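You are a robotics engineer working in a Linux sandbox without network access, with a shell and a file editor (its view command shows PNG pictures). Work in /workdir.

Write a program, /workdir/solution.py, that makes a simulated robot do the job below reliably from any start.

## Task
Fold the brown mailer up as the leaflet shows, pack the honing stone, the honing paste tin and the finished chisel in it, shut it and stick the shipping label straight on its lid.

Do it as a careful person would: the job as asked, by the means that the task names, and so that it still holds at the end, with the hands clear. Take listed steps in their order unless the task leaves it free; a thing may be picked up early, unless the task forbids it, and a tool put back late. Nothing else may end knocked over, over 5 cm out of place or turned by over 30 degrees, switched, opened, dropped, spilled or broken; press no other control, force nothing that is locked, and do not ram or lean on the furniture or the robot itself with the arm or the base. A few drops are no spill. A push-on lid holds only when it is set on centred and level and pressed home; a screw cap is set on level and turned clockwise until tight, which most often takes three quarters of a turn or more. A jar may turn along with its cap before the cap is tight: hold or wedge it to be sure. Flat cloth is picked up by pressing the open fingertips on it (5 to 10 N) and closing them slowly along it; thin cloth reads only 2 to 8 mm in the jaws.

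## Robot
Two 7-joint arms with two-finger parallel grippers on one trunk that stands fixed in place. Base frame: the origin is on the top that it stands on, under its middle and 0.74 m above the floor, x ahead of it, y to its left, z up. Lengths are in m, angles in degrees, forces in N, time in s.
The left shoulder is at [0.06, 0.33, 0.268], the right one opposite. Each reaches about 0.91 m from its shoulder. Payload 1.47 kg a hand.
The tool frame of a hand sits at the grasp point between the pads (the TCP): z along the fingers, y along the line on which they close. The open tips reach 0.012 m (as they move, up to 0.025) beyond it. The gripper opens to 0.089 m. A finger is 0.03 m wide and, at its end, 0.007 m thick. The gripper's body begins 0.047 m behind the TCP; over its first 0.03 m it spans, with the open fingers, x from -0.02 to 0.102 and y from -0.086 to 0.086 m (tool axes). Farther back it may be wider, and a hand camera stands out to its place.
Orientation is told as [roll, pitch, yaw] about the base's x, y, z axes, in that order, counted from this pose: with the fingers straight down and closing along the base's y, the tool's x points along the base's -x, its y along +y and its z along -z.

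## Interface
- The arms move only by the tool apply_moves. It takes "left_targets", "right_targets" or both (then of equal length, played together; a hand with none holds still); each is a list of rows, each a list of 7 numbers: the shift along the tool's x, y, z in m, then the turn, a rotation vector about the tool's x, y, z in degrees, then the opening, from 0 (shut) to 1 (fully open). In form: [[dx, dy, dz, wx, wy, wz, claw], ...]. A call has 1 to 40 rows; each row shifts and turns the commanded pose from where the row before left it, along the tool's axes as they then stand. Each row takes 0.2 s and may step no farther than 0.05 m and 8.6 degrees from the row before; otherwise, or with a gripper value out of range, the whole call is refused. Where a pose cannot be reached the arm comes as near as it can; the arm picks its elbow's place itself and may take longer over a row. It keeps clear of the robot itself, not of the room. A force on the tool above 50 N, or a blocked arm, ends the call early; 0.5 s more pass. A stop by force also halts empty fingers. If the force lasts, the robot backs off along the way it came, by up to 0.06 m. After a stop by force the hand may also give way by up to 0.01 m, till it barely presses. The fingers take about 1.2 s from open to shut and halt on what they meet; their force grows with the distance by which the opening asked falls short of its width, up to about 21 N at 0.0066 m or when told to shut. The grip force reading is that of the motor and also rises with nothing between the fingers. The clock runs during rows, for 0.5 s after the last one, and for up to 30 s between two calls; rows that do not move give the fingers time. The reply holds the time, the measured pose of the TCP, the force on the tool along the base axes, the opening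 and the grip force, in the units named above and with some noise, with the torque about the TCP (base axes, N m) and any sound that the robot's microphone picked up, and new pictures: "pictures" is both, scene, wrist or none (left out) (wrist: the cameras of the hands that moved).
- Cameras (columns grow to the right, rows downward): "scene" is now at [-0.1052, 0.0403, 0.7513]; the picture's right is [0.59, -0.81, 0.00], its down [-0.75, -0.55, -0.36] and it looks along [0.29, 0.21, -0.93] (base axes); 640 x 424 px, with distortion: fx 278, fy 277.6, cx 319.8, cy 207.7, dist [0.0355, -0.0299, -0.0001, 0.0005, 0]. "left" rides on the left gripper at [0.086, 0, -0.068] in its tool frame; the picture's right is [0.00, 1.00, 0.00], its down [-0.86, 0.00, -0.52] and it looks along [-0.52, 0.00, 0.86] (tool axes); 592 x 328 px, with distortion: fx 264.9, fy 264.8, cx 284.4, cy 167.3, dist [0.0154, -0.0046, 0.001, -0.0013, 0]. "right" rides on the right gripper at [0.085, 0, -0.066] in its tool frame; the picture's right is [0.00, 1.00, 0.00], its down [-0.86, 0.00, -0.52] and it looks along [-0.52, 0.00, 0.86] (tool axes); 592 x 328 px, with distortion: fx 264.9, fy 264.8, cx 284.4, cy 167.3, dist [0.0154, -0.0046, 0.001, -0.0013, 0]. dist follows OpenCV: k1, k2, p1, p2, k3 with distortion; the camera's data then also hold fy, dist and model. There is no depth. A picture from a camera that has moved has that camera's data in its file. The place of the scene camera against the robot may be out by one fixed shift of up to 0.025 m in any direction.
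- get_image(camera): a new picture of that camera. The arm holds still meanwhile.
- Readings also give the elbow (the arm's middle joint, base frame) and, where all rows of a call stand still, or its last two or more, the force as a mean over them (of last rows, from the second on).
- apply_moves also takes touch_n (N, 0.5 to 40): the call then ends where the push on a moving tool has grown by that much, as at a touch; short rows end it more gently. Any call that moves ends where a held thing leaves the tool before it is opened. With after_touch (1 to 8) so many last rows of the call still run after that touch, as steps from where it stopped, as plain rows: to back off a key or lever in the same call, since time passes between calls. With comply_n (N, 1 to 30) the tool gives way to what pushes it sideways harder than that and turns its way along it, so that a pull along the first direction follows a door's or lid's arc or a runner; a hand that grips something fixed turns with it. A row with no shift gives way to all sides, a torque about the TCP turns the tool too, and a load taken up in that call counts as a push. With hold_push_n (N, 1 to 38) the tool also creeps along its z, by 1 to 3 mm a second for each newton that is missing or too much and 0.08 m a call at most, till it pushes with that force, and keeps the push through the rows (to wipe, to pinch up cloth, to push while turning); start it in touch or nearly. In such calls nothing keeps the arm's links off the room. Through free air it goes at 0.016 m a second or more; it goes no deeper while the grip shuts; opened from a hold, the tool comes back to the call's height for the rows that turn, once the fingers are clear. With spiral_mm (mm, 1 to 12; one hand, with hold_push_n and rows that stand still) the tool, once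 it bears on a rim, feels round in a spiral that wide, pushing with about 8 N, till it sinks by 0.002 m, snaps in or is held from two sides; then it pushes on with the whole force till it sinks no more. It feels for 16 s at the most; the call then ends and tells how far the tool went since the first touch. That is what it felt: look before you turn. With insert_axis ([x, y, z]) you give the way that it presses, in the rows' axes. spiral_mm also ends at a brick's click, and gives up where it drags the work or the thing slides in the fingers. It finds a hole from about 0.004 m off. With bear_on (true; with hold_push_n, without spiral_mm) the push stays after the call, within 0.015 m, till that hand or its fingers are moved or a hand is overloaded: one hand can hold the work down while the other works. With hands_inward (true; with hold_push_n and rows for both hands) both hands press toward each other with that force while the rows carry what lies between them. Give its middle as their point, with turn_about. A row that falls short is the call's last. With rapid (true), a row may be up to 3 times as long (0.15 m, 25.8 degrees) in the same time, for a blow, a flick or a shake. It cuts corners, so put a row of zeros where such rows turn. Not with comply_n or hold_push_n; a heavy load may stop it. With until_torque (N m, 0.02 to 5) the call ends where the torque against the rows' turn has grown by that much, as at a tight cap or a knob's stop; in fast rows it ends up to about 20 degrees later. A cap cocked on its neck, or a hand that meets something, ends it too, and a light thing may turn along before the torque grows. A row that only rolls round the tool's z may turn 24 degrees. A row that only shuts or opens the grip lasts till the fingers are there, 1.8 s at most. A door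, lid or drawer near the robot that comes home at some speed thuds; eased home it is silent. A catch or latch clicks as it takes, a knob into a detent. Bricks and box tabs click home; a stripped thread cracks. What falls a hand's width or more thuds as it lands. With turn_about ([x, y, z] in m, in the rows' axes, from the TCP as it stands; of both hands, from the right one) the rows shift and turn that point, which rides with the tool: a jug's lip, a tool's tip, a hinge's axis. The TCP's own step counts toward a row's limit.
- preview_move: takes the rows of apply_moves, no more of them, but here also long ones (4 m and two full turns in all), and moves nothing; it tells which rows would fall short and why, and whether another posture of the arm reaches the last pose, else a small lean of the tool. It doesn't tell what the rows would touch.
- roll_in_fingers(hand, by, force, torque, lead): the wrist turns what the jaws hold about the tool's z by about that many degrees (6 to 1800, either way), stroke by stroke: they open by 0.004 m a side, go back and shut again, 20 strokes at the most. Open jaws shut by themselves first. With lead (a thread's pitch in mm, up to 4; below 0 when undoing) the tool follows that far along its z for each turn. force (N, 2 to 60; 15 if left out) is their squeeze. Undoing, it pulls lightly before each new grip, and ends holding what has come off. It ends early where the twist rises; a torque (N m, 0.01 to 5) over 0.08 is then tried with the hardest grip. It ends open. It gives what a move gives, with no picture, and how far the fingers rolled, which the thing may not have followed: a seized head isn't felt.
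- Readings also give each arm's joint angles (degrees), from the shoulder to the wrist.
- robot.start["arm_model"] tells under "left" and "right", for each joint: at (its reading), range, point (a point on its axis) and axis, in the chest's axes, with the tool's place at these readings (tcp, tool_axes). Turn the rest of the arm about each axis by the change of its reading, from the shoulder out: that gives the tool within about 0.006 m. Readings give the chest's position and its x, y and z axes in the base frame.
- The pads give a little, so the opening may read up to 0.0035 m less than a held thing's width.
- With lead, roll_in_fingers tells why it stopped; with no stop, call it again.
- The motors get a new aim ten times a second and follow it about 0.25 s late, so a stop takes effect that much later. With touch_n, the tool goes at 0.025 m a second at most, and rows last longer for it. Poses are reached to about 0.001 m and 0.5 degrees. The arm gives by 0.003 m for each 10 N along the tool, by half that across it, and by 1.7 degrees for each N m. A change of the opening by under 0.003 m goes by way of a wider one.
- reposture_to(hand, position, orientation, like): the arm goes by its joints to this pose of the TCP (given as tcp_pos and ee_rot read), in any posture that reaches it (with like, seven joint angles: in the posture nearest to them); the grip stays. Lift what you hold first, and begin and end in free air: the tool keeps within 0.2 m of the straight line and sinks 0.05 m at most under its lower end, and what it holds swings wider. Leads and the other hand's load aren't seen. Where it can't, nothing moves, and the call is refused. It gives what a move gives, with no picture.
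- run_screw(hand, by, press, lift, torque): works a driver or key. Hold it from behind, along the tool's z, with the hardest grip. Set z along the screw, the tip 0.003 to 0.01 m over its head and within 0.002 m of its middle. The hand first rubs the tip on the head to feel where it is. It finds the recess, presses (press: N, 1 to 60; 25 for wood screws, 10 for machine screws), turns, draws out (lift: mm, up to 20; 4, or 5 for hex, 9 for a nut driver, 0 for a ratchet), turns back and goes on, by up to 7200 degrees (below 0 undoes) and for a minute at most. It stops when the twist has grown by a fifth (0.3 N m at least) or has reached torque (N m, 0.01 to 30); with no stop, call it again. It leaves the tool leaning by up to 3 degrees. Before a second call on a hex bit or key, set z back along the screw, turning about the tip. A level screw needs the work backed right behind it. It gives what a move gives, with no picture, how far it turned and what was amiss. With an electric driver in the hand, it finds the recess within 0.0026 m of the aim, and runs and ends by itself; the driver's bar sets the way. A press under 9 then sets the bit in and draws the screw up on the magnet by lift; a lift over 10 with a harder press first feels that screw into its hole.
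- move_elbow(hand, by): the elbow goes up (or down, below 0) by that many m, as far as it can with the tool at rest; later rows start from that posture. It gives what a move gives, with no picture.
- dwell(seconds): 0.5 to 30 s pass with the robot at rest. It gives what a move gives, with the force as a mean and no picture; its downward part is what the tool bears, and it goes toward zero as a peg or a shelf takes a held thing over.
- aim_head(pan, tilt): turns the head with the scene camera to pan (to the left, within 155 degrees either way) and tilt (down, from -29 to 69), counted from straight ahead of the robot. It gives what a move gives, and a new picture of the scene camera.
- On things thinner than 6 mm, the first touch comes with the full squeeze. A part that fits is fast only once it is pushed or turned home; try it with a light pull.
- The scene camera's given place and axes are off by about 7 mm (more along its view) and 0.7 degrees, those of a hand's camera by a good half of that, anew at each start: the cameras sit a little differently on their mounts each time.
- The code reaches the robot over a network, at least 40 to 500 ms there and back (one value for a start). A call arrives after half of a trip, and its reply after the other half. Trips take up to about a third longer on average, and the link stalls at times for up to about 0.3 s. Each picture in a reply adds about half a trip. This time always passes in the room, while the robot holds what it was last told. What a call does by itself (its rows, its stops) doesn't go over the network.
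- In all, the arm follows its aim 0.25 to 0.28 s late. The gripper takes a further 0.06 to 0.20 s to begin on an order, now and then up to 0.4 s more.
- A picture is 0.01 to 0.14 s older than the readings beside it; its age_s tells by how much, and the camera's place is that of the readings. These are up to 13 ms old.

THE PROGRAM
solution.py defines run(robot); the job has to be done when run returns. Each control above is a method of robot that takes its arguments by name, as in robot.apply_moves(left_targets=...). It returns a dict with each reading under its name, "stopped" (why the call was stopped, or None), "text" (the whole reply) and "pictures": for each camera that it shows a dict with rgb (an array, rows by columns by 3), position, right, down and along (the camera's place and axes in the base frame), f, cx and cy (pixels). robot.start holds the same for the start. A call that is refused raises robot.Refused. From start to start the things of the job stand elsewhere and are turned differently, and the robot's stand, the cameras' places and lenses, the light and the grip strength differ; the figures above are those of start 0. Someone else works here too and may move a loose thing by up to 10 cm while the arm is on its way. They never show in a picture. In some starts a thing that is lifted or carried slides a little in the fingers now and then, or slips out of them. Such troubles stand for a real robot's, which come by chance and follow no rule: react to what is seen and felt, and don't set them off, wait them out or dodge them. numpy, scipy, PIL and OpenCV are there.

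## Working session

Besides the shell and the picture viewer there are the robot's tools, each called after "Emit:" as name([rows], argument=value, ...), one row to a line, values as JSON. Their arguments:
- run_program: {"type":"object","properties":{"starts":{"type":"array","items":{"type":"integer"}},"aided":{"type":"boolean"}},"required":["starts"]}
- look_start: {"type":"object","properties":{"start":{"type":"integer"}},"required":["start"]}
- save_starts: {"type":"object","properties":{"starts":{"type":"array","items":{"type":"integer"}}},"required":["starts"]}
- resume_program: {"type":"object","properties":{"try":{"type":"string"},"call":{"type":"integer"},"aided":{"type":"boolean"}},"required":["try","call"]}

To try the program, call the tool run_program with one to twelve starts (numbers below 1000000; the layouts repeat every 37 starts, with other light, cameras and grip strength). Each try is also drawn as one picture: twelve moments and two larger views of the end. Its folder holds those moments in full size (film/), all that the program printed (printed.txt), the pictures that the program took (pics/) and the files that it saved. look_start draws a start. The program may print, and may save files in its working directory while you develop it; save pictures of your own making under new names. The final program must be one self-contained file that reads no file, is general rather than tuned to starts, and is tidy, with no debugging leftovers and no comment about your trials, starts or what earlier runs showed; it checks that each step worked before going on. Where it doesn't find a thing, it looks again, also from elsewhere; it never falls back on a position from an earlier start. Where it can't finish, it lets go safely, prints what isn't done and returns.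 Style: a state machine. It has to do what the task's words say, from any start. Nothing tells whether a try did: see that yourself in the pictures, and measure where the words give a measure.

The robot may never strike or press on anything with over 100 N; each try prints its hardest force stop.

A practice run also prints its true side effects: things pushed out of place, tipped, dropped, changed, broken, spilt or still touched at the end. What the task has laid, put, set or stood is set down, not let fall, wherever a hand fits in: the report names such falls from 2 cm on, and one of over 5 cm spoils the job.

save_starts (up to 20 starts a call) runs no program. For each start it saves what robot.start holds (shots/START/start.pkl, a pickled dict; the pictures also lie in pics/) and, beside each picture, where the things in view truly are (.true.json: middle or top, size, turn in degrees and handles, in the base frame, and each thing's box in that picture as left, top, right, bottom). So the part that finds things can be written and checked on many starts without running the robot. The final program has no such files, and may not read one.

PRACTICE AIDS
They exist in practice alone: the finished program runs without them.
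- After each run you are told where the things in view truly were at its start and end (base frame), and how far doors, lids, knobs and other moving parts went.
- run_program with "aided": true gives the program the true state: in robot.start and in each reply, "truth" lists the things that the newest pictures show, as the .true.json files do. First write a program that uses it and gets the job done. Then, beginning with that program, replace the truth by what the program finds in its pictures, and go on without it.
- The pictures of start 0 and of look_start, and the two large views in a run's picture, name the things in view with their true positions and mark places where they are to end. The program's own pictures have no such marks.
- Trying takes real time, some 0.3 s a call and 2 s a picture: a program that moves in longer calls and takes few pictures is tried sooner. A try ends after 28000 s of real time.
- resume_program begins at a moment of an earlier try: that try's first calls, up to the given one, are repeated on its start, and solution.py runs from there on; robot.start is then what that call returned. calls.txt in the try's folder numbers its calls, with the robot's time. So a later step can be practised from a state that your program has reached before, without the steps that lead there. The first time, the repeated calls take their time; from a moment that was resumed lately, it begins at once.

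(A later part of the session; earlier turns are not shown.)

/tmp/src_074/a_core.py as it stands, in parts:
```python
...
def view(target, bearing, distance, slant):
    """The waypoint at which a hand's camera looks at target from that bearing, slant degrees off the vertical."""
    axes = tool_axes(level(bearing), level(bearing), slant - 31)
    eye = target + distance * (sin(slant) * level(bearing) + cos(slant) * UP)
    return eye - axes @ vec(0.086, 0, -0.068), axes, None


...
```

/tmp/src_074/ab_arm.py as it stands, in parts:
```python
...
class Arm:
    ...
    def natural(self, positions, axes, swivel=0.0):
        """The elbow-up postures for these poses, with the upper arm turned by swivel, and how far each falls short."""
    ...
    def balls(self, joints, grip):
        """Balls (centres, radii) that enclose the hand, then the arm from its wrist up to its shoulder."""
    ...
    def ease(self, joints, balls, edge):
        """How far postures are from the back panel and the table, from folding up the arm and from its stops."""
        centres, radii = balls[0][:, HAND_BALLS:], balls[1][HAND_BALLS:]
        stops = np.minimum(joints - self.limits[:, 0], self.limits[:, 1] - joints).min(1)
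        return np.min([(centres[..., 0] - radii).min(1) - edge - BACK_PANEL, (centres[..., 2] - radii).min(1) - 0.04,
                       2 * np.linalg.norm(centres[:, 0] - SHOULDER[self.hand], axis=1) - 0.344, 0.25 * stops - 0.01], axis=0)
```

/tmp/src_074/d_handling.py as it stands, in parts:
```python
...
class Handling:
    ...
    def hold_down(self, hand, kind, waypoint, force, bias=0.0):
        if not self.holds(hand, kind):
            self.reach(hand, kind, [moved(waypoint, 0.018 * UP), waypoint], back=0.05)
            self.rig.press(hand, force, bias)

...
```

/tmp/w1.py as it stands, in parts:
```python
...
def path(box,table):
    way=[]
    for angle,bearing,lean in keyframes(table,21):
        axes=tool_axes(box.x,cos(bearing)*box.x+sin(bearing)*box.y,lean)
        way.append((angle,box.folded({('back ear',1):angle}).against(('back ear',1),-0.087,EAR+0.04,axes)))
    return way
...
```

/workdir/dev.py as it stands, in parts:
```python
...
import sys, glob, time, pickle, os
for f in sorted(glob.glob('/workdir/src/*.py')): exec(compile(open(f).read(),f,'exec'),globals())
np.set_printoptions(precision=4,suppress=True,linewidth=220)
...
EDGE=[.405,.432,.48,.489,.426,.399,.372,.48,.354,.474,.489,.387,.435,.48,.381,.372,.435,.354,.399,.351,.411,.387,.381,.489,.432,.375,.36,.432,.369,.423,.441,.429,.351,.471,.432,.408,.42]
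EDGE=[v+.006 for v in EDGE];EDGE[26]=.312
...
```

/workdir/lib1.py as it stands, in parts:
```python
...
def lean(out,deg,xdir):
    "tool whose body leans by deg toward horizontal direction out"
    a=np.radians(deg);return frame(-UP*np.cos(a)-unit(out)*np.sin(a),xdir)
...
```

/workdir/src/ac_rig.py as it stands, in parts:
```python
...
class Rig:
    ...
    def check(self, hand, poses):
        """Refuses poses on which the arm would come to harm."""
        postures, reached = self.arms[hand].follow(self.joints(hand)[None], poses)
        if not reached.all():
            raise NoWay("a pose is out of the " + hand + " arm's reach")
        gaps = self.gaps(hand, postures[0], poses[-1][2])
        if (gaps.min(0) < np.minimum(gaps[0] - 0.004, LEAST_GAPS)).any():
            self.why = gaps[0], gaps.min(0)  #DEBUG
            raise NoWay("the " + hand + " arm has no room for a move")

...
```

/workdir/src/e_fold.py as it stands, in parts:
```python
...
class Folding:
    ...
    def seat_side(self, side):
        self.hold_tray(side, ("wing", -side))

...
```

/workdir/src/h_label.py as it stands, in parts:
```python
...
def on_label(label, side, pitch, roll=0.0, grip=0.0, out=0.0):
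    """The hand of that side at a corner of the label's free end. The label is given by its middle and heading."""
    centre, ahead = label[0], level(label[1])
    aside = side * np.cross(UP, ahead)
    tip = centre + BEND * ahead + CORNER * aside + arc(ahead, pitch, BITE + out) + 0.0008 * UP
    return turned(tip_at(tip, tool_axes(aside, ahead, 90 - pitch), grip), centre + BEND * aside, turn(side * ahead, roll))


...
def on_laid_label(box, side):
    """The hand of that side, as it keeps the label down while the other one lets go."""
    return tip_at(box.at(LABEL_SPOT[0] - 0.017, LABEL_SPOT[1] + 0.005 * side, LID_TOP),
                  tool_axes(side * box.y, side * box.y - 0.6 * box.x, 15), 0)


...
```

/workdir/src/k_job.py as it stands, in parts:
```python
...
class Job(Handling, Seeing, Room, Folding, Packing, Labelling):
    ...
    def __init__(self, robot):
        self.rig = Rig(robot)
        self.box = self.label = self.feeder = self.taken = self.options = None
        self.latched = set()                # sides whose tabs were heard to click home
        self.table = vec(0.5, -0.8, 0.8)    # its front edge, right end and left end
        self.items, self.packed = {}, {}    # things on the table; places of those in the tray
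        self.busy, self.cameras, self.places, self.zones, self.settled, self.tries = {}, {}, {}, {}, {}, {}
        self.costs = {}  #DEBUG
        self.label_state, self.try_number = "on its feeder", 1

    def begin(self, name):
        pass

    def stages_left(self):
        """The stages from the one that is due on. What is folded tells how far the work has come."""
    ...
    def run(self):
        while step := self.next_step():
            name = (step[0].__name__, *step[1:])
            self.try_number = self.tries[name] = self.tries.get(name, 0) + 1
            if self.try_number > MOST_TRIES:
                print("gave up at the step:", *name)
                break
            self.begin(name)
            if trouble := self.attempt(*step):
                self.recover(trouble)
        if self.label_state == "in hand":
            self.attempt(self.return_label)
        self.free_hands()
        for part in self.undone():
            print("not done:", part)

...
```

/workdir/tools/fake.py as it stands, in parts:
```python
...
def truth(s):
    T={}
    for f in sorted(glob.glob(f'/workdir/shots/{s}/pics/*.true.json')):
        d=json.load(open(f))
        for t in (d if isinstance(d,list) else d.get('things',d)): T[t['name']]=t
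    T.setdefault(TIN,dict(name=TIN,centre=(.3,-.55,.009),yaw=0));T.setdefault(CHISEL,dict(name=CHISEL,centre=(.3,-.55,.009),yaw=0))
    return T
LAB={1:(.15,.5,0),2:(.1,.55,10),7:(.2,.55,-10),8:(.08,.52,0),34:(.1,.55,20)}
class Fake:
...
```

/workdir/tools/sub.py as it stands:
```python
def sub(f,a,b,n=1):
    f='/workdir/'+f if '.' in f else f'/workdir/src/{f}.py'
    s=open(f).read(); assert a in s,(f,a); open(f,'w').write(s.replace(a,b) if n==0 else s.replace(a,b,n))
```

```bash
cd /workdir && cat > tools/build.py <<'E'
"""build.py [out]: the self-contained program"""
import glob,re,sys
head='''"""Folds a flat mailer up, packs three things in it, shuts it and sticks a label on its lid.

The mailer is modelled as rigid panels on creases, and that model is fitted to the pictures after each move that
changes it. Job is the state machine: it picks the next step from what has been seen and felt, and tries a step anew
when its check fails. Lengths are in m, angles in degrees, forces in N.
"""
'''
s=head+''.join(open(f).read() for f in sorted(glob.glob('/workdir/src/*.py')))
s=''.join(l for l in s.splitlines(True) if '#DEBUG' not in l)
s=s.replace("    def begin(self, name):\n        pass\n\n","").replace("            self.begin(name)\n","")
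assert 'begin' not in s and 'self.why' not in s and 'self.costs' not in s
compile(s,'x','exec')
open(sys.argv[1] if len(sys.argv)>1 else '/tmp/final.py','w').write(s);print(s.count('\n'),'lines; longest',max(map(len,s.split('\n'))))
E
python tools/build.py; sleep 420; cat /tmp/fake1.txt | cut -c1-250
```

```text
view 3 right -25
3 12s 1 8 1 li(0.39,0.16,0,s-1,0.29) fr(0.39,0.16,0,s-1,0.00) ba(0.39,0.16,0,s-1,0.00) e(0.39,0.16,0,s1,0.00) e(0.39,0.16,0,s-1,0.00) si(0.39,0.12,0,s1,0.04) w(0.39,0.12,0,s1,0.09) w(0.39,0.12,0,s-1,0.00) tu(0.39,0.12,0,s1,0.00) fi(0.39,0.12,0,s1,0.0
0 19s 1 0 1 li(0.38,0.16,0,s-1,0.09) fr(0.38,0.16,0,s-1,0.00) ba(0.38,0.16,0,s-1,0.00) e(0.38,0.16,0,s1,0.00) e(0.38,0.16,0,s-1,0.00) si(0.36,0.16,-10,s1,0.16) w(0.36,0.16,-10,s1,0.03) w(0.36,0.16,0,s-1,0.16) tu(0.36,0.16,0,s1,0.00) fi(0.36,0.16,0,s1
    ok 3 766s robot, 49s cpu, swings 105 ['hisel', 'stone']
    ok 0 747s robot, 62s cpu, swings 104 []
4 13s 1 8 1 li(0.39,0.16,0,s-1,0.24) fr(0.39,0.16,0,s-1,0.00) ba(0.39,0.16,0,s-1,0.00) e(0.39,0.16,0,s1,0.00) e(0.39,0.16,0,s-1,0.00) si(0.39,0.16,0,s1,0.04) w(0.39,0.16,0,s1,0.05) w(0.36,0.16,0,s-1,0.16) tu(0.36,0.16,0,s1,0.00) fi(0.36,0.16,0,s1,0.0
5 18s -1 8 1 li(0.38,-0.16,0,s1,0.18) fr(0.38,-0.16,0,s1,0.00) ba(0.38,-0.16,0,s1,0.00) e(0.38,-0.16,0,s1,0.00) e(0.38,-0.16,0,s-1,0.00) si(0.36,-0.12,-10,s-1,0.05) w(0.36,-0.12,-10,s1,0.01) w(0.33,-0.08,20,s-1,0.24) tu(0.33,-0.08,20,s-1,0.02) fi(0.3
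    ok 4 791s robot, 48s cpu, swings 106 ['e tin']
7 14s 1 8 1 li(0.39,0.12,0,s-1,0.24) fr(0.39,0.12,0,s-1,0.00) ba(0.39,0.12,0,s-1,0.00) e(0.39,0.12,0,s1,0.00) e(0.39,0.12,0,s-1,0.01) si(0.39,0.12,0,s1,0.07) w(0.39,0.12,0,s1,0.06) w(0.39,0.12,0,s-1,0.00) tu(0.39,0.12,0,s1,0.00) fi(0.39,0.12,0,s1,0.0
    ok 5 758s robot, 65s cpu, swings 110 []
9 14s 1 0 1 li(0.39,0.08,0,s-1,0.22) fr(0.39,0.08,0,s-1,0.00) ba(0.39,0.08,0,s-1,0.00) e(0.39,0.08,0,s1,0.02) e(0.39,0.08,0,s-1,0.05) si(0.39,0.08,0,s1,0.00) w(0.39,0.08,0,s1,0.04) w(0.39,0.08,0,s-1,0.03) tu(0.39,0.08,0,s1,0.00) fi(0.39,0.08,0,s1,0.0
    ok 7 755s robot, 50s cpu, swings 102 ['hisel', 'stone']
10 15s 1 0 1 li(0.36,0.04,20,s-1,0.10) fr(0.36,0.04,0,s-1,0.04) ba(0.36,0.04,0,s-1,0.00) e(0.39,0.00,-30,s1,0.14) e(0.39,0.04,10,s-1,0.07) si(0.39,0.00,0,s1,0.13) w(0.39,0.00,0,s1,0.05) w(0.39,0.00,0,s-1,0.05) tu(0.39,0.00,0,s1,0.00) fi(0.39,0.00,0,s
    ok 9 755s robot, 49s cpu, swings 99 ['hisel']
16 13s -1 8 1 li(0.39,-0.16,0,s1,0.17) fr(0.39,-0.16,0,s1,0.00) ba(0.39,-0.16,0,s1,0.00) e(0.39,-0.16,0,s1,0.00) e(0.39,-0.16,0,s-1,0.00) si(0.39,-0.08,0,s-1,0.06) w(0.39,-0.08,0,s1,0.03) w(0.39,-0.08,0,s-1,0.04) tu(0.39,-0.08,0,s-1,0.00) fi(0.39,-0.
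    ok 10 750s robot, 45s cpu, swings 98 ['hisel']
18 18s 1 8 1 li(0.38,0.20,20,s-1,0.22) fr(0.38,0.16,0,s-1,0.05) ba(0.38,0.16,0,s-1,0.00) e(0.38,0.16,0,s1,0.00) e(0.38,0.16,0,s-1,0.00) si(0.36,0.08,-10,s1,0.14) w(0.36,0.08,-10,s1,0.03) w(0.35,0.16,0,s-1,0.19) tu(0.35,0.16,0,s1,0.00) fi(0.35,0.16,0,
    ok 16 714s robot, 46s cpu, swings 100 []
view 19 left -25
19 23s -1 8 1 li(0.35,-0.16,-10,s1,0.16) fr(0.28,-0.16,-20,s1,0.15) ba(0.28,-0.16,-20,s1,0.14) e(0.33,-0.20,-10,s1,0.06) e(0.33,-0.16,10,s-1,0.06) si(0.33,-0.12,0,s-1,0.10) w(0.33,-0.08,-10,s1,0.23) w(0.28,-0.04,30,s-1,0.26) tu(0.28,-0.04,30,s-1,0.05
    ok 18 811s robot, 61s cpu, swings 114 ['stone', 'hisel']
view 23 left -25
23 16s -1 8 1 li(0.39,-0.16,0,s1,0.15) fr(0.39,-0.16,0,s1,0.00) ba(0.39,-0.16,0,s1,0.00) e(0.39,-0.16,0,s1,0.00) e(0.39,-0.16,0,s-1,0.00) si(0.39,-0.12,10,s-1,0.07) w(0.39,-0.12,10,s1,0.05) w(0.39,-0.12,10,s-1,0.01) tu(0.39,-0.12,10,s-1,0.06) fi(0.39
    ok 23 709s robot, 51s cpu, swings 98 []
24 15s -1 0 1 li(0.39,-0.12,0,s1,0.17) fr(0.39,-0.12,0,s1,0.00) ba(0.39,-0.12,0,s1,0.00) e(0.39,-0.12,0,s1,0.01) e(0.39,-0.12,0,s-1,0.00) si(0.39,-0.12,0,s-1,0.07) w(0.39,-0.12,0,s1,0.00) w(0.36,-0.16,10,s-1,0.21) tu(0.36,-0.16,10,s-1,0.02) fi(0.36,-
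    ok 19 769s robot, 117s cpu, swings 107 ['hisel']
    ok 24 744s robot, 52s cpu, swings 99 ['e tin']
25 25s -1 8 1 li(0.35,-0.16,0,s1,0.25) fr(0.35,-0.16,0,s1,0.00) ba(0.35,-0.16,0,s1,0.00) e(0.35,-0.16,0,s1,0.03) e(0.35,-0.16,0,s-1,0.00) si(0.33,-0.12,-10,s-1,0.14) w(0.33,-0.12,-10,s1,0.06) w(0.30,-0.08,30,s-1,0.23) tu(0.30,-0.08,30,s-1,0.03) fi(0.
27 15s -1 0 1 li(0.36,-0.04,-20,s1,0.18) fr(0.36,-0.04,0,s1,0.04) ba(0.36,-0.04,0,s1,0.00) e(0.36,-0.04,-10,s1,0.04) e(0.39,-0.04,0,s-1,0.08) si(0.39,0.04,-10,s1,0.07) w(0.39,0.04,-10,s1,0.01) w(0.36,0.16,0,s-1,0.21) tu(0.36,0.16,0,s1,0.00) fi(0.36,0
    ok 27 777s robot, 48s cpu, swings 106 ['hisel']
29 11s -1 0 1 li(0.34,-0.12,-20,s1,0.08) fr(0.34,-0.12,-20,s1,0.02) ba(0.34,-0.12,-20,s1,0.02) e(0.39,-0.16,10,s1,0.07) e(0.39,-0.12,0,s-1,0.04) si(0.39,-0.12,0,s-1,0.00) w(0.39,-0.12,0,s1,0.00) w(0.36,-0.12,10,s-1,0.20) tu(0.36,-0.12,10,s-1,0.01) fi
   elbow [-33. -19.  63. 165.  37.  29.   6.] [ 22. -11.   0. 167.   0.  24.  32.]
    ok 25 757s robot, 84s cpu, swings 107 ['hisel']Traceback (most recent call last):
  File "/workdir/tools/build.py", line 13, in <module>
    assert 'begin' not in s and 'self.why' not in s and 'self.costs' not in s
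           ^^^^^^^^^^^^^^^^^^^^^^^^^^^^^^^^^^^^^^^^^^^^^^^^^^^^^^^^^^^^^^^^^^
AssertionError
```

```bash
cd /workdir && grep -n "begin\|self.why\|self.costs" src/*.py | cut -c1-150; grep -v "^[0-9]* [0-9]*s \|^view" /tmp/fake1.txt | tail -12 | cut -c1-200; pgrep -f fake.py | wc -l
```

```text
src/ac_rig.py:115:            self.why = gaps[0], gaps.min(0)  #DEBUG
src/ac_rig.py:194:        self.why = fit.sum(), reached.all(1).sum(), gaps[room.argmax()].round(3), self.gaps(hand, postures[room.argmax(), 1:], goal[
src/bb_vision.py:332:    picture and a layer of it. The search begins in steps of that many metres. Gives the pose and the mean gathered."""
src/f_room.py:174:            self.costs[stage] = total[side, best]  #DEBUG
src/k_job.py:18:        self.costs = {}  #DEBUG
src/k_job.py:21:    def begin(self, name):
src/k_job.py:81:            self.begin(name)
    ok 31 730s robot, 60s cpu, swings 106 []
    ok 33 741s robot, 45s cpu, swings 102 ['e tin']
    ok 32 744s robot, 96s cpu, swings 104 []
    36 ('take_label',) no free way was found for the left hand ['take_label:53', 'go:49', 'travel:156'] (np.int64(0), np.int64(5), array([ 0.25 ,  0.01 ,  0.024, -0.01 ]), array([0, 0, 0, 0]))
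    36 ('take_label',) no free way was found for the left hand ['take_label:53', 'go:49', 'travel:156'] (np.int64(0), np.int64(5), array([ 0.25 ,  0.01 ,  0.024, -0.01 ]), array([0, 0, 0, 0]))
    36 ('take_label',) no free way was found for the left hand ['take_label:53', 'go:49', 'travel:156'] (np.int64(0), np.int64(5), array([ 0.25 ,  0.01 ,  0.024, -0.01 ]), array([0, 0, 0, 0]))
    36 ('take_label',) no free way was found for the left hand ['take_label:53', 'go:49', 'travel:156'] (np.int64(0), np.int64(5), array([ 0.25 ,  0.01 ,  0.024, -0.01 ]), array([0, 0, 0, 0]))
gave up at the step: take_label
not done: sticking the label on
    FAILED 36 696s robot, 50s cpu, swings 102 []
    ok 35 832s robot, 73s cpu, swings 118 []
    ok 11 793s robot, 88s cpu, swings 116 []
0
```

```bash
cd /workdir && sed -i "s/assert 'begin' not in s/assert 'begin(' not in s/" tools/build.py && python tools/build.py; grep -E "FAILED|trouble|elbow" /tmp/fake1.txt | cut -c1-160; sed -n 1,100p tools/fake.py | cut -c1-230
```

```text
2636 lines; longest 152
   elbow [-33. -19.  63. 165.  37.  29.   6.] [ 22. -11.   0. 167.   0.  24.  32.]
    FAILED 36 696s robot, 50s cpu, swings 102 []
"""kinematic stand-in for the robot: checks routes and plans on all layouts"""
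import sys;sys.path.insert(0,'/workdir');sys.path.insert(0,'/workdir/tools')
import os;os.environ['OMP_NUM_THREADS']='1';os.environ['OPENBLAS_NUM_THREADS']='1'
from dev import *
import json,traceback
def truth(s):
    T={}
    for f in sorted(glob.glob(f'/workdir/shots/{s}/pics/*.true.json')):
        d=json.load(open(f))
        for t in (d if isinstance(d,list) else d.get('things',d)): T[t['name']]=t
    T.setdefault(TIN,dict(name=TIN,centre=(.3,-.55,.009),yaw=0));T.setdefault(CHISEL,dict(name=CHISEL,centre=(.3,-.55,.009),yaw=0))
    return T
LAB={1:(.15,.5,0),2:(.1,.55,10),7:(.2,.55,-10),8:(.08,.52,0),34:(.1,.55,20)}
class Fake:
    def __init__(s,n):
        s.start=pickle.load(open(f'/workdir/shots/{n}/start.pkl','rb'));s.arm={h:Arm(h,s.start) for h in HANDS};s.q={h:np.radians(s.start[h+'_joint angles']) for h in HANDS}
        s.cmd={h:tuple(a[0] for a in s.arm[h].chain(s.q[h][None])[:2]) for h in HANDS};s.w={h:.089 for h in HANDS};s.t=0;s.n=0;s.start={**s.start,**s.rep(),'pictures':None};s.worst=[1,1]
    def rep(s,stopped=None):
        r={'stopped':stopped,'text':''};s.n+=1
        for h in HANDS:
            p,R=s.cmd[h];r.update({h+'_tcp_pos':p,h+'_ee_rot':Rotation.from_matrix(R@HOME_AXES.T).as_euler('xyz',degrees=True),h+'_gripper_width':s.w[h],h+'_wrist_force':[0,0,0],h+'_joint angles':np.degrees(s.q[h])})
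        return r
    def apply_moves(s,**k):
        names=[];fr=sys._getframe(1);L={}
        while fr: names.append(fr.f_code.co_name);L[names[-1]]=fr.f_locals;fr=fr.f_back
        part=1;stop=None
        if 'touch_n' in k:
            if 'press' in names: part=.6
            elif 'pry' in names: part=.8 if 'floor' not in L['pry'] else 0.01
            elif 'press_label' in names: part=.7
            elif 'set_down' in names: part=.93
        for h in HANDS:
            rows=k.get(h+'_targets')
            if not rows: continue
            s.t+=.2*len(rows)*(1 if 'touch_n' not in k else 1.5)/(2 if len(k.get(other(h)+'_targets',[])) else 1)+.8
            if part<1: rows=rows[:int(len(rows)*part)];stop='changed by as much as was asked'
            P=[];p,R=s.cmd[h]
            for r in rows:
                assert np.linalg.norm(r[:3])<=.05 and np.linalg.norm(r[3:6])<=8.6 and 0<=r[6]<=1,(r,names)
                p=p+R@r[:3];R=R@Rotation.from_rotvec(np.radians(r[3:6])).as_matrix();P.append((p,R));s.w[h]=max(r[6]*SPAN,.003)
                if r[6]==0 and 'fold_side' in names: s.w[h]=.009
                if r[6]==0 and 'take' in names: s.w[h]=SIZES[L['take']['name']][1]
            if P: s.q[h]=s.arm[h].follow(s.q[h][None],P)[0][0,-1];s.cmd[h]=P[-1]
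        return s.rep(stop)
    Refused=KeyError
    def move_elbow(s,hand,by):
        q=s.arm[hand].natural(s.cmd[hand][0][None],s.cmd[hand][1][None])[0][0];print('   elbow',np.degrees(s.q[hand]).round(),np.degrees(q).round());s.q[hand]=q;s.t+=2;return s.rep()
    def reposture_to(s,hand,position,orientation,like):
        q=np.radians(like);s.t+=.6+np.abs(np.degrees(q-s.q[hand])).max()/45;s.q[hand]=q;s.cmd[hand]=(vec(*position),Rotation.from_euler('xyz',orientation,degrees=True).as_matrix()@HOME_AXES);s.swings=getattr(s,'swings',0)+1;return
Fake.__module__="fake"
class Dry(Job):
    MOST_TRIES=3
    def begin(s,name):
        s.steps.append(name);s.tries[name]-=1;pickle.dump(s,open(f'/tmp/fake_{s.n}.pkl','wb'));s.tries[name]+=1
    def look(s,expected=None):
        if expected: s.box=s.box.folded(expected)
        s.note_obstacles();return s.box
    def observe(s,e): s.note_obstacles()
    def snap(s,*n): return []
    def slip(s,*a): return vec(0,0,0),0,True
    def find(s,name,hand):
        if name in s.packed: s.packed[name]=vec(-.043,-.04,0)
        if name in s.items and s.is_rolled(1) and (np.abs(s.box.local(s.items[name].centre)[:2])<(.055,.095)).all(): s.packed[name]=s.box.local(s.items.pop(name).centre)
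        s.note_obstacles();return True
    def spot_laid_label(s): s.label=(s.box.at(*LABEL_SPOT,LID_TOP),s.box.facing);return True
    def attempt(s,action,*a):
        try: action(*a);return None
        except Failed as e: print('   ',s.n,s.steps[-1],e,[f.name+':'+str(f.lineno) for f in traceback.extract_tb(sys.exc_info()[2])][1:4],getattr(s.rig,'why',''),flush=True);s.rig.why='';return e
    def survey(s):
        T=truth(s.n);rig=s.rig;s.table=table_of(s.n);rig.edge=s.table[0];b=T['brown mailer'];s.box=Mailer(b['centre'],b['yaw']-90);s.items={k:item_of(T[k]) for k in ITEMS}
        t=T.get('shipping label');s.label=s.feeder=(vec(*t['centre']),t['yaw']-90) if t else (vec(*LAB[s.n][:2],.075),LAB[s.n][2])
        rig.keep_off(np.array([(x,y,.09) for x in np.arange(0,.5,.04) for y in np.arange(-.8,.8,.04)]))
        for hand in sorted(HANDS,key=lambda h:-side_of(h)*rig.pose(h)[0][1]): rig.travel(hand,parked(hand))
        for hand in HANDS:
            k=side_of(hand);c=s.box.at(-.04,0)
            for b,d,sl in ((-25,.36,40),(100,.36,25),(40,.3,25)):
                try: rig.travel(hand,view(c,b*k,d,sl))
                except Failed as e: print('view',s.n,hand,b)
            s.go(hand,parked(hand))
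        s.stand_by(*HANDS);s.settle({name: 0 for name in s.box.folds if name not in ('front','back','lid')})
        t=time.process_time();import hashlib;key='/tmp/plan_%d_%s.pkl'%(s.n,hashlib.md5((open('/workdir/src/f_room.py').read()+open('/workdir/src/c_paths.py').read()+open('/workdir/src/ab_arm.py').read()).encode()).hexdigest())
        if os.path.exists(key): s.__dict__.update(pickle.load(open(key,'rb')))
        else: s.plan_places();pickle.dump({k:getattr(s,k) for k in 'options places costs zones feeder_tree label_side front_side base_lean'.split()},open(key,'wb'))
        if '-q' not in sys.argv: print(s.n,f'{time.process_time()-t:.0f}s',s.front_side,s.base_lean,s.label_side,plan_text(s),flush=True)
        if '-p' in sys.argv: raise SystemExit
def one(n):
    f=Fake(n);j=Dry(f);j.n=n;j.steps=[];t=time.process_time()
    if '-r' in sys.argv: j=pickle.load(open(f'/tmp/fake_{n}.pkl','rb'));f=j.rig.robot
    try: j.run();print('    ok' if not j.undone() else '    FAILED',n,f'{f.t:.0f}s robot, {time.process_time()-t:.0f}s cpu, swings',getattr(f,'swings',0),[x[1][-5:] for x in j.steps if x[0]=='shift_aside'],flush=True)
    except SystemExit: sys.stdout.flush()
    except Exception: print(n,traceback.format_exc()[-900:],flush=True)
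Dry.__module__='fake';sys.modules['fake']=sys.modules[__name__]
if __name__=='__main__':
    import multiprocessing as mp
    ns=[int(a) for a in sys.argv[1:] if a[0]!='-'] or range(37)
    with mp.Pool(2) as p: p.map(one,ns,1)
```

```bash
cd /workdir && cat > /tmp/v1.py <<'E'
import sys;sys.path.insert(0,'/workdir');sys.path.insert(0,'/workdir/tools')
from fake import *
for n in range(37):
    T=truth(n);t=T.get('shipping label');f=(vec(*t['centre']),t['yaw']-90) if t else (vec(*LAB[n][:2],.075),LAB[n][2])
    F=Fake(n);r=Rig(F);r.edge=EDGE[n];arm=r.arms['left'];o=''
    for b,d,sl in ((0,.2,45),(0,.25,52),(-35,.22,45),(35,.22,45)):
        w=view(f[0],f[1]+b,d,sl);j,off=arm.natural(w[0][None],w[1][None]);o+=f' {arm.ease(j,arm.balls(j,.2),r.edge)[0]*1e3:4.0f}'
    j,off=arm.natural(*[a[None] for a in on_label(f,1,5,0,.2,0)[:2]])
    print(n,f[0][:2].round(2),round(f[1]),'' if t else '(guess)',o,'| grip',round(arm.ease(j,arm.balls(j,.2),r.edge)[0]*1e3))
E
python /tmp/v1.py | awk '{printf "%s%s", $0, (NR%2?"      ":"\n")}'
```

```text
0 [0.16 0.49] -5     76  134   54  116 | grip 85      1 [0.15 0.5 ] 0 (guess)    79  138   58  119 | grip 85
2 [0.1  0.55] 10 (guess)    91  142   63  136 | grip 85      3 [0.2  0.57] 35    165  168  146  166 | grip 85
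4 [0.16 0.48] -21     59  112   24  103 | grip 86      5 [0.13 0.13] -10     94  154  134   70 | grip 86
6 [0.21 0.19] 2    102  168  134   85 | grip 86      7 [0.2  0.55] -10 (guess)   118  166   72  164 | grip 84
8 [0.08 0.52] 0 (guess)    58  107   26  105 | grip 86      9 [0.31 0.5 ] 16    168  168  168  168 | grip 85
10 [0.31 0.38] -20    135  168  110  152 | grip 85      11 [0.01 0.5 ] 29     55  108   30   97 | grip 86
12 [0.26 0.52] 28    168  168  161  168 | grip 86      13 [0.18 0.09] -13    144  168  165  117 | grip 85
14 [0.04 0.14] -23     70  123  114   45 | grip 86      15 [0.03 0.54] 25     82  136   55  127 | grip 85
16 [0.12 0.17] 28     26   71   80  -18 | grip 87      17 [0.25 0.49] -24    115  168   85  160 | grip 84
18 [0.03 0.51] 24     64  116   40  107 | grip 86      19 [0.21 0.18] 31     77  130  123   49 | grip 86
20 [0.27 0.49] 40    160  168  167  164 | grip 87      21 [0.17 0.15] -29    113  168  138  102 | grip 87
22 [0.08 0.53] -22     39   74  -22   91 | grip 86      23 [0.18 0.16] -25    108  163  129   75 | grip 87
24 [0.16 0.15] -34    111  168  134  102 | grip 87      25 [0.24 0.24] -19    110  168  122  112 | grip 87
26 [0.15 0.56] 21    125  168  102  160 | grip 85      27 [0.32 0.38] -30    145  168  124  168 | grip 84
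28 [0.28 0.56] 12    168  168  168  168 | grip 83      29 [0.28 0.23] 5    138  168  163  125 | grip 87
30 [0.25 0.4 ] 14    114  168  117  124 | grip 87      31 [0.22 0.55] 26    160  168  145  168 | grip 85
32 [0.11 0.14] 4     66  117  112   40 | grip 86      33 [0.16 0.56] -19     94  138   54  147 | grip 84
34 [0.1  0.55] 20 (guess)   101  161   76  142 | grip 85      35 [0.28 0.39] -14    129  168  118  154 | grip 86
36 [0.08 0.5 ] -39    -27   26  -50   57 | grip 87      
```

```bash
cd /workdir && python - <<'E'
import sys;sys.path.insert(0,'tools')
from sub import sub
sub('h_label','''        self.go(hand, view(before[0], before[1], 0.2, 45))
''','''        for bearing, distance, slant in ((0, 0.2, 45), (0, 0.25, 52), (35 * side, 0.24, 50)):
            with contextlib.suppress(NoWay):
                self.go(hand, view(before[0], before[1] + bearing, distance, slant))
                break
''')
sub('h_label','''        try:
            self.hold_down(helper, "label", on_laid_label(box, -side), 12)
        except NoWay:
            pass
''','''        with contextlib.suppress(NoWay):
            self.hold_down(helper, "label", on_laid_label(box, -side), 12)
''')
E
time python tools/fake.py 36 26 2>&1 | cut -c1-330
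```

```text
36 0s 1 8 1 li(0.39,0.12,0,s-1,0.20) fr(0.39,0.12,0,s-1,0.00) ba(0.39,0.12,0,s-1,0.00) e(0.39,0.12,0,s1,0.00) e(0.39,0.16,0,s-1,0.04) si(0.39,0.12,0,s1,0.04) w(0.39,0.12,0,s1,0.05) w(0.39,0.12,0,s-1,0.00) tu(0.36,0.12,0,s1,0.16) fi(0.36,0.12,0,s1,0.02)
26 14s 1 0 1 li(0.33,0.12,10,s-1,0.49) fr(0.31,0.12,-10,s-1,0.05) ba(0.33,0.04,-10,s-1,1.32) e(0.28,0.04,-20,s1,0.15) e(0.28,0.08,20,s-1,0.11) si(0.28,0.08,0,s1,0.16) w(0.26,0.24,-20,s1,0.32) w(0.28,0.24,0,s-1,0.49) tu(0.26,0.12,0,s1,0.33) fi(0.26,0.12,0,s1,0.11)
    ok 36 771s robot, 22s cpu, swings 104 []
   elbow [-22. -21.  64. 166.  40.  30.   4.] [ 32. -11.   0. 168.   0.  24.  32.]
    26 ('pack', 'finished chisel') no free way was found for the right hand ['pack:184', 'shift_aside:173', 'go:49'] (np.int64(5), np.int64(5), array([ 0.261, -0.005,  0.229,  0.123]), array([0, 1, 1, 1]))
    26 ('pack', 'finished chisel') no free way was found for the right hand ['pack:184', 'shift_aside:173', 'go:49'] (np.int64(5), np.int64(5), array([ 0.155, -0.008,  0.062,  0.168]), array([0, 1, 1, 0]))
    ok 26 1018s robot, 297s cpu, swings 171 ['stone', 'e tin']
real	4m58.196s
user	5m19.671s
sys	0m0.474s
```

```bash
cd /workdir && cp /tmp/driver.py solution.py && rm -f resume.json && rm -rf /tmp/src_075 && cp -r src /tmp/src_075 && cat solution.py
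```

```text
import sys
sys.path.insert(0,'/workdir')
from dev import *
def run(robot): Checked.drive(robot)
```

Emit:
run_program(starts=[100,122,167,136,73,44,40,47,53,64,106,72], aided=true)

```text
start 100: the program ran to its end; ended at 1711 s after 846 calls; force stops 0; side effects: none; picture: runs/075_start100/film.png
truly, at the start (base frame, m): brown mailer middle [0.213, 0.115, 0.002], turned 98.0 degrees; honing stone middle [0.261, -0.186, 0.009], turned 57.0 degrees; brown mailer inside top [0.209, 0.114, 0.003], turned 98.0 degrees; honing paste tin middle [0.274, -0.064, 0.012], turned 22.0 degrees; finished chisel middle [0.03, -0.206, 0.01], turned -34.0 degrees; shipping label middle [0.15, 0.555, 0.075], turned 111.0 degrees; brown mailer left front ear middle [0.321, -0.004, 0.002], turned to 0.0 degrees (shut 90.0, open 0.0); brown mailer right front ear middle [0.286, 0.258, 0.002], turned to -0.0 degrees (shut 90.0, open 0.0); brown mailer front wall middle [0.305, 0.127, 0.002], turned to 0.0 degrees (shut 90.0, open 0.0); brown mailer left wall top middle [0.236, -0.059, 0.002], turned to 0.0 degrees (shut 90.0, open 0.0); brown mailer left outer wall middle [0.231, -0.024, 0.002], turned to -0.0 degrees (shut 90.0, open 0.0); brown mailer left inner wall middle [0.24, -0.093, 0.002], turned to 0.0 degrees (shut 90.0, open 0.0); brown mailer right wall top middle [0.19, 0.288, 0.002], turned to 0.0 degrees (shut 90.0, open 0.0); brown mailer right outer wall middle [0.194, 0.253, 0.002], turned to 0.0 degrees (shut 90.0, open 0.0); brown mailer right inner wall middle [0.185, 0.322, 0.002], turned to 0.0 degrees (shut 90.0, open 0.0); brown mailer left back ear middle [0.139, -0.029, 0.002], turned to 0.0 degrees (shut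 90.0, open 0.0)
truly, at the end (base frame, m): shipping label middle [0.253, -0.054, 0.064], turned 98.0 degrees; brown mailer left wall top middle [0.275, -0.183, 0.065], turned to 85.9 degrees (shut 90.0, open 0.0); brown mailer right wall top middle [0.245, 0.025, 0.065], turned to 86.3 degrees (shut 90.0, open 0.0); brown mailer left lid wing middle [0.271, -0.176, 0.039], turned to 89.1 degrees (shut 90.0, open 0.0); brown mailer left outer wall middle [0.276, -0.187, 0.033], turned to 89.6 degrees (shut 90.0, open 0.0); brown mailer left inner wall middle [0.275, -0.18, 0.034], turned to 93.5 degrees (shut 90.0, open 0.0); brown mailer right lid wing middle [0.243, 0.017, 0.039], turned to 89.1 degrees (shut 90.0, open 0.0); brown mailer right outer wall middle [0.244, 0.028, 0.033], turned to 89.6 degrees (shut 90.0, open 0.0); brown mailer right inner wall middle [0.245, 0.021, 0.034], turned to 93.0 degrees (shut 90.0, open 0.0); brown mailer front wall middle [0.321, -0.07, 0.033], turned to 89.9 degrees (shut 90.0, open 0.0); brown mailer tuck flap middle [0.317, -0.071, 0.032], turned to 85.9 degrees (shut 90.0, open 0.0); brown mailer lid middle [0.257, -0.08, 0.062], turned to 93.4 degrees (shut 90.0, open 0.0); brown mailer back wall middle [0.198, -0.088, 0.033], turned to 88.8 degrees (shut 90.0, open 0.0)
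truly, parts that move: brown mailer left front ear turns from 90 (shut) to 0 (open) degrees: 0 at the start, -65.6 to 166 on the way, 89.5 at the end; brown mailer right front ear turns from 90 (shut) to 0 (open) degrees: -0 at the start, -65.6 to 166.3 on the way, 89.5 at the end; brown mailer front wall turns from 90 (shut) to 0 (open) degrees: 0 at the start, 0 to 160.8 on the way, 89.9 at the end; brown mailer left wall top turns from 90 (shut) to 0 (open) degrees: 0 at the start, -0.6 to 96.8 on the way, 85.9 at the end; brown mailer left outer wall turns from 90 (shut) to 0 (open) degrees: -0 at the start, -0.1 to 90.5 on the way, 89.6 at the end; brown mailer left inner wall turns from 90 (shut) to 0 (open) degrees: 0 at the start, 0 to 108.8 on the way, 93.5 at the end; brown mailer right wall top turns from 90 (shut) to 0 (open) degrees: 0 at the start, -0.2 to 97.6 on the way, 86.3 at the end; brown mailer right outer wall turns from 90 (shut) to 0 (open) degrees: 0 at the start, 0 to 90.4 on the way, 89.6 at the end
calls 846 cpu 571 trouble: the mailer has tipped over backward | trouble: a move ended early: stopped (left hand): the held thing left  | trouble: no free way was found for the right hand | trouble: no free way was found for the right hand

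start 122: the program ran to its end; ended at 1157 s after 645 calls; force stops 0; side effects: none; picture: runs/075_start122/film.png
truly, at the start (base frame, m): brown mailer middle [0.215, 0.133, 0.002], turned 91.0 degrees; honing stone middle [0.268, -0.192, 0.009], turned 72.0 degrees; brown mailer inside top [0.211, 0.133, 0.003], turned 91.0 degrees; honing paste tin middle [0.23, -0.328, 0.009], turned -178.0 degrees; finished chisel middle [0.059, -0.226, 0.01], turned 180.0 degrees; brown mailer right front ear middle [0.304, 0.267, 0.002], turned to -0.0 degrees (shut 90.0, open 0.0); brown mailer front wall middle [0.308, 0.135, 0.002], turned to 0.0 degrees (shut 90.0, open 0.0); brown mailer right outer wall middle [0.212, 0.273, 0.002], turned to 0.0 degrees (shut 90.0, open 0.0); brown mailer right wall top middle [0.212, 0.307, 0.002], turned to 0.0 degrees (shut 90.0, open 0.0); brown mailer right inner wall middle [0.211, 0.342, 0.002], turned to 0.0 degrees (shut 90.0, open 0.0); brown mailer left front ear middle [0.31, 0.002, 0.002], turned to -0.0 degrees (shut 90.0, open 0.0); brown mailer left inner wall middle [0.22, -0.076, 0.002], turned to 0.0 degrees (shut 90.0, open 0.0); brown mailer left wall top middle [0.219, -0.042, 0.002], turned to 0.0 degrees (shut 90.0, open 0.0); brown mailer right back ear middle [0.121, 0.263, 0.002], turned to 0.0 degrees (shut 90.0, open 0.0); brown mailer left outer wall middle [0.219, -0.007, 0.002], turned to 0.0 degrees (shut 90.0, open 0.0); brown mailer back wall middle [0.122, 0.131, 0.002], turned to -0.0 degrees (shut 90.0, open 0.0)
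truly, at the end (base frame, m): brown mailer middle [0.309, 0.082, 0.002], turned 90.0 degrees; honing stone middle [0.266, 0.038, 0.012], turned 90.0 degrees; brown mailer inside top [0.305, 0.082, 0.003], turned 90.0 degrees; honing paste tin middle [0.278, 0.114, 0.012], turned 153.0 degrees; finished chisel middle [0.059, -0.226, 0.01], turned 180.0 degrees; shipping label middle [0.013, 0.495, 0.075], turned 119.0 degrees; brown mailer right lid wing middle [0.236, 0.182, 0.129], turned to 83.7 degrees (shut 90.0, open 0.0); brown mailer left lid wing middle [0.237, -0.018, 0.129], turned to 83.5 degrees (shut 90.0, open 0.0); brown mailer right wall top middle [0.308, 0.187, 0.065], turned to 84.8 degrees (shut 90.0, open 0.0); brown mailer left wall top middle [0.309, -0.023, 0.065], turned to 85.2 degrees (shut 90.0, open 0.0); brown mailer tuck flap middle [0.203, 0.082, 0.199], turned to 49.3 degrees (shut 90.0, open 0.0); brown mailer right outer wall middle [0.308, 0.191, 0.033], turned to 89.6 degrees (shut 90.0, open 0.0); brown mailer left outer wall middle [0.309, -0.026, 0.033], turned to 89.6 degrees (shut 90.0, open 0.0); brown mailer right inner wall middle [0.308, 0.184, 0.034], turned to 94.5 degrees (shut 90.0, open 0.0); brown mailer left inner wall middle [0.309, -0.019, 0.034], turned to 94.1 degrees (shut 90.0, open 0.0); brown mailer right back ear middle [0.271, 0.187, 0.034], turned to 89.5 degrees (shut 90.0, open 0.0)
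truly, parts that move: brown mailer right front ear turns from 90 (shut) to 0 (open) degrees: -0 at the start, -61.2 to 165.9 on the way, 89.5 at the end; brown mailer front wall turns from 90 (shut) to 0 (open) degrees: 0 at the start, 0 to 159.8 on the way, 91.2 at the end; brown mailer right outer wall turns from 90 (shut) to 0 (open) degrees: 0 at the start, 0 to 90.4 on the way, 89.6 at the end; brown mailer right wall top turns from 90 (shut) to 0 (open) degrees: 0 at the start, 0 to 98.9 on the way, 84.8 at the end; brown mailer right inner wall turns from 90 (shut) to 0 (open) degrees: 0 at the start, 0 to 106.7 on the way, 94.5 at the end; brown mailer left front ear turns from 90 (shut) to 0 (open) degrees: -0 at the start, -61.2 to 168.3 on the way, 89.5 at the end; brown mailer left inner wall turns from 90 (shut) to 0 (open) degrees: 0 at the start, 0 to 108.5 on the way, 94.1 at the end; brown mailer left wall top turns from 90 (shut) to 0 (open) degrees: 0 at the start, -0.6 to 99.2 on the way, 85.2 at the end
calls 645 cpu 286 trouble: the front wall did not come up | trouble: a move ended early: stopped in row 1 (right hand): the arm wa | trouble: a move ended early: out of reach | trouble: a move ended early: out of reach | trouble: a move ended early: out of reach | gave up at the step: pack finished chisel | not done: packing the finished chisel | not done: shutting the lid | not done: sticking the label on

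start 167: the program ran to its end; ended at 1129 s after 578 calls; force stops 0; side effects: none; picture: runs/075_start167/film.png
truly, at the start (base frame, m): brown mailer middle [0.282, -0.25, 0.002], turned 87.0 degrees; honing stone middle [0.137, -0.692, 0.009], turned 142.0 degrees; brown mailer inside top [0.278, -0.25, 0.003], turned 87.0 degrees; honing paste tin middle [0.302, -0.718, 0.009], turned -114.0 degrees; finished chisel middle [0.215, -0.505, 0.01], turned 156.0 degrees; shipping label middle [0.21, 0.183, 0.075], turned 121.0 degrees; brown mailer right front ear middle [0.38, -0.122, 0.002], turned to -0.0 degrees (shut 90.0, open 0.0); brown mailer right inner wall middle [0.292, -0.041, 0.002], turned to 0.0 degrees (shut 90.0, open 0.0); brown mailer right wall top middle [0.29, -0.075, 0.002], turned to 0.0 degrees (shut 90.0, open 0.0); brown mailer right outer wall middle [0.289, -0.11, 0.002], turned to 0.0 degrees (shut 90.0, open 0.0); brown mailer right back ear middle [0.197, -0.113, 0.002], turned to 0.0 degrees (shut 90.0, open 0.0); brown mailer front wall middle [0.374, -0.254, 0.002], turned to 0.0 degrees (shut 90.0, open 0.0); label feeder middle [0.182, 0.166, 0.038], turned 121.0 degrees; maple dowel middle [0.137, -1.022, 0.033], turned 90.0 degrees; brown mailer back wall middle [0.188, -0.245, 0.002], turned to -0.0 degrees (shut 90.0, open 0.0); brown mailer right lid wing middle [0.102, -0.12, 0.002], turned to 0.0 degrees (shut 90.0, open 0.0)
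truly, at the end (base frame, m): shipping label middle [0.273, -0.019, 0.064], turned 119.0 degrees; brown mailer left wall top middle [0.337, -0.134, 0.065], turned to 85.4 degrees (shut 90.0, open 0.0); brown mailer left lid wing middle [0.332, -0.128, 0.039], turned to 89.1 degrees (shut 90.0, open 0.0); brown mailer left outer wall middle [0.339, -0.137, 0.033], turned to 89.6 degrees (shut 90.0, open 0.0); brown mailer left inner wall middle [0.335, -0.131, 0.034], turned to 94.0 degrees (shut 90.0, open 0.0); brown mailer right wall top middle [0.236, 0.05, 0.065], turned to 85.4 degrees (shut 90.0, open 0.0); brown mailer front wall middle [0.34, -0.013, 0.033], turned to 90.5 degrees (shut 90.0, open 0.0); brown mailer tuck flap middle [0.338, -0.014, 0.032], turned to 87.3 degrees (shut 90.0, open 0.0); brown mailer right front ear middle [0.266, 0.067, 0.032], turned to 89.5 degrees (shut 90.0, open 0.0); brown mailer lid middle [0.285, -0.043, 0.062], turned to 92.2 degrees (shut 90.0, open 0.0); brown mailer right lid wing middle [0.239, 0.043, 0.039], turned to 89.1 degrees (shut 90.0, open 0.0); brown mailer right inner wall middle [0.238, 0.047, 0.034], turned to 94.0 degrees (shut 90.0, open 0.0); brown mailer right outer wall middle [0.235, 0.053, 0.033], turned to 89.6 degrees (shut 90.0, open 0.0); brown mailer back wall middle [0.233, -0.071, 0.033], turned to 90.0 degrees (shut 90.0, open 0.0); label feeder middle [0.182, 0.166, 0.038], turned 121.0 degrees
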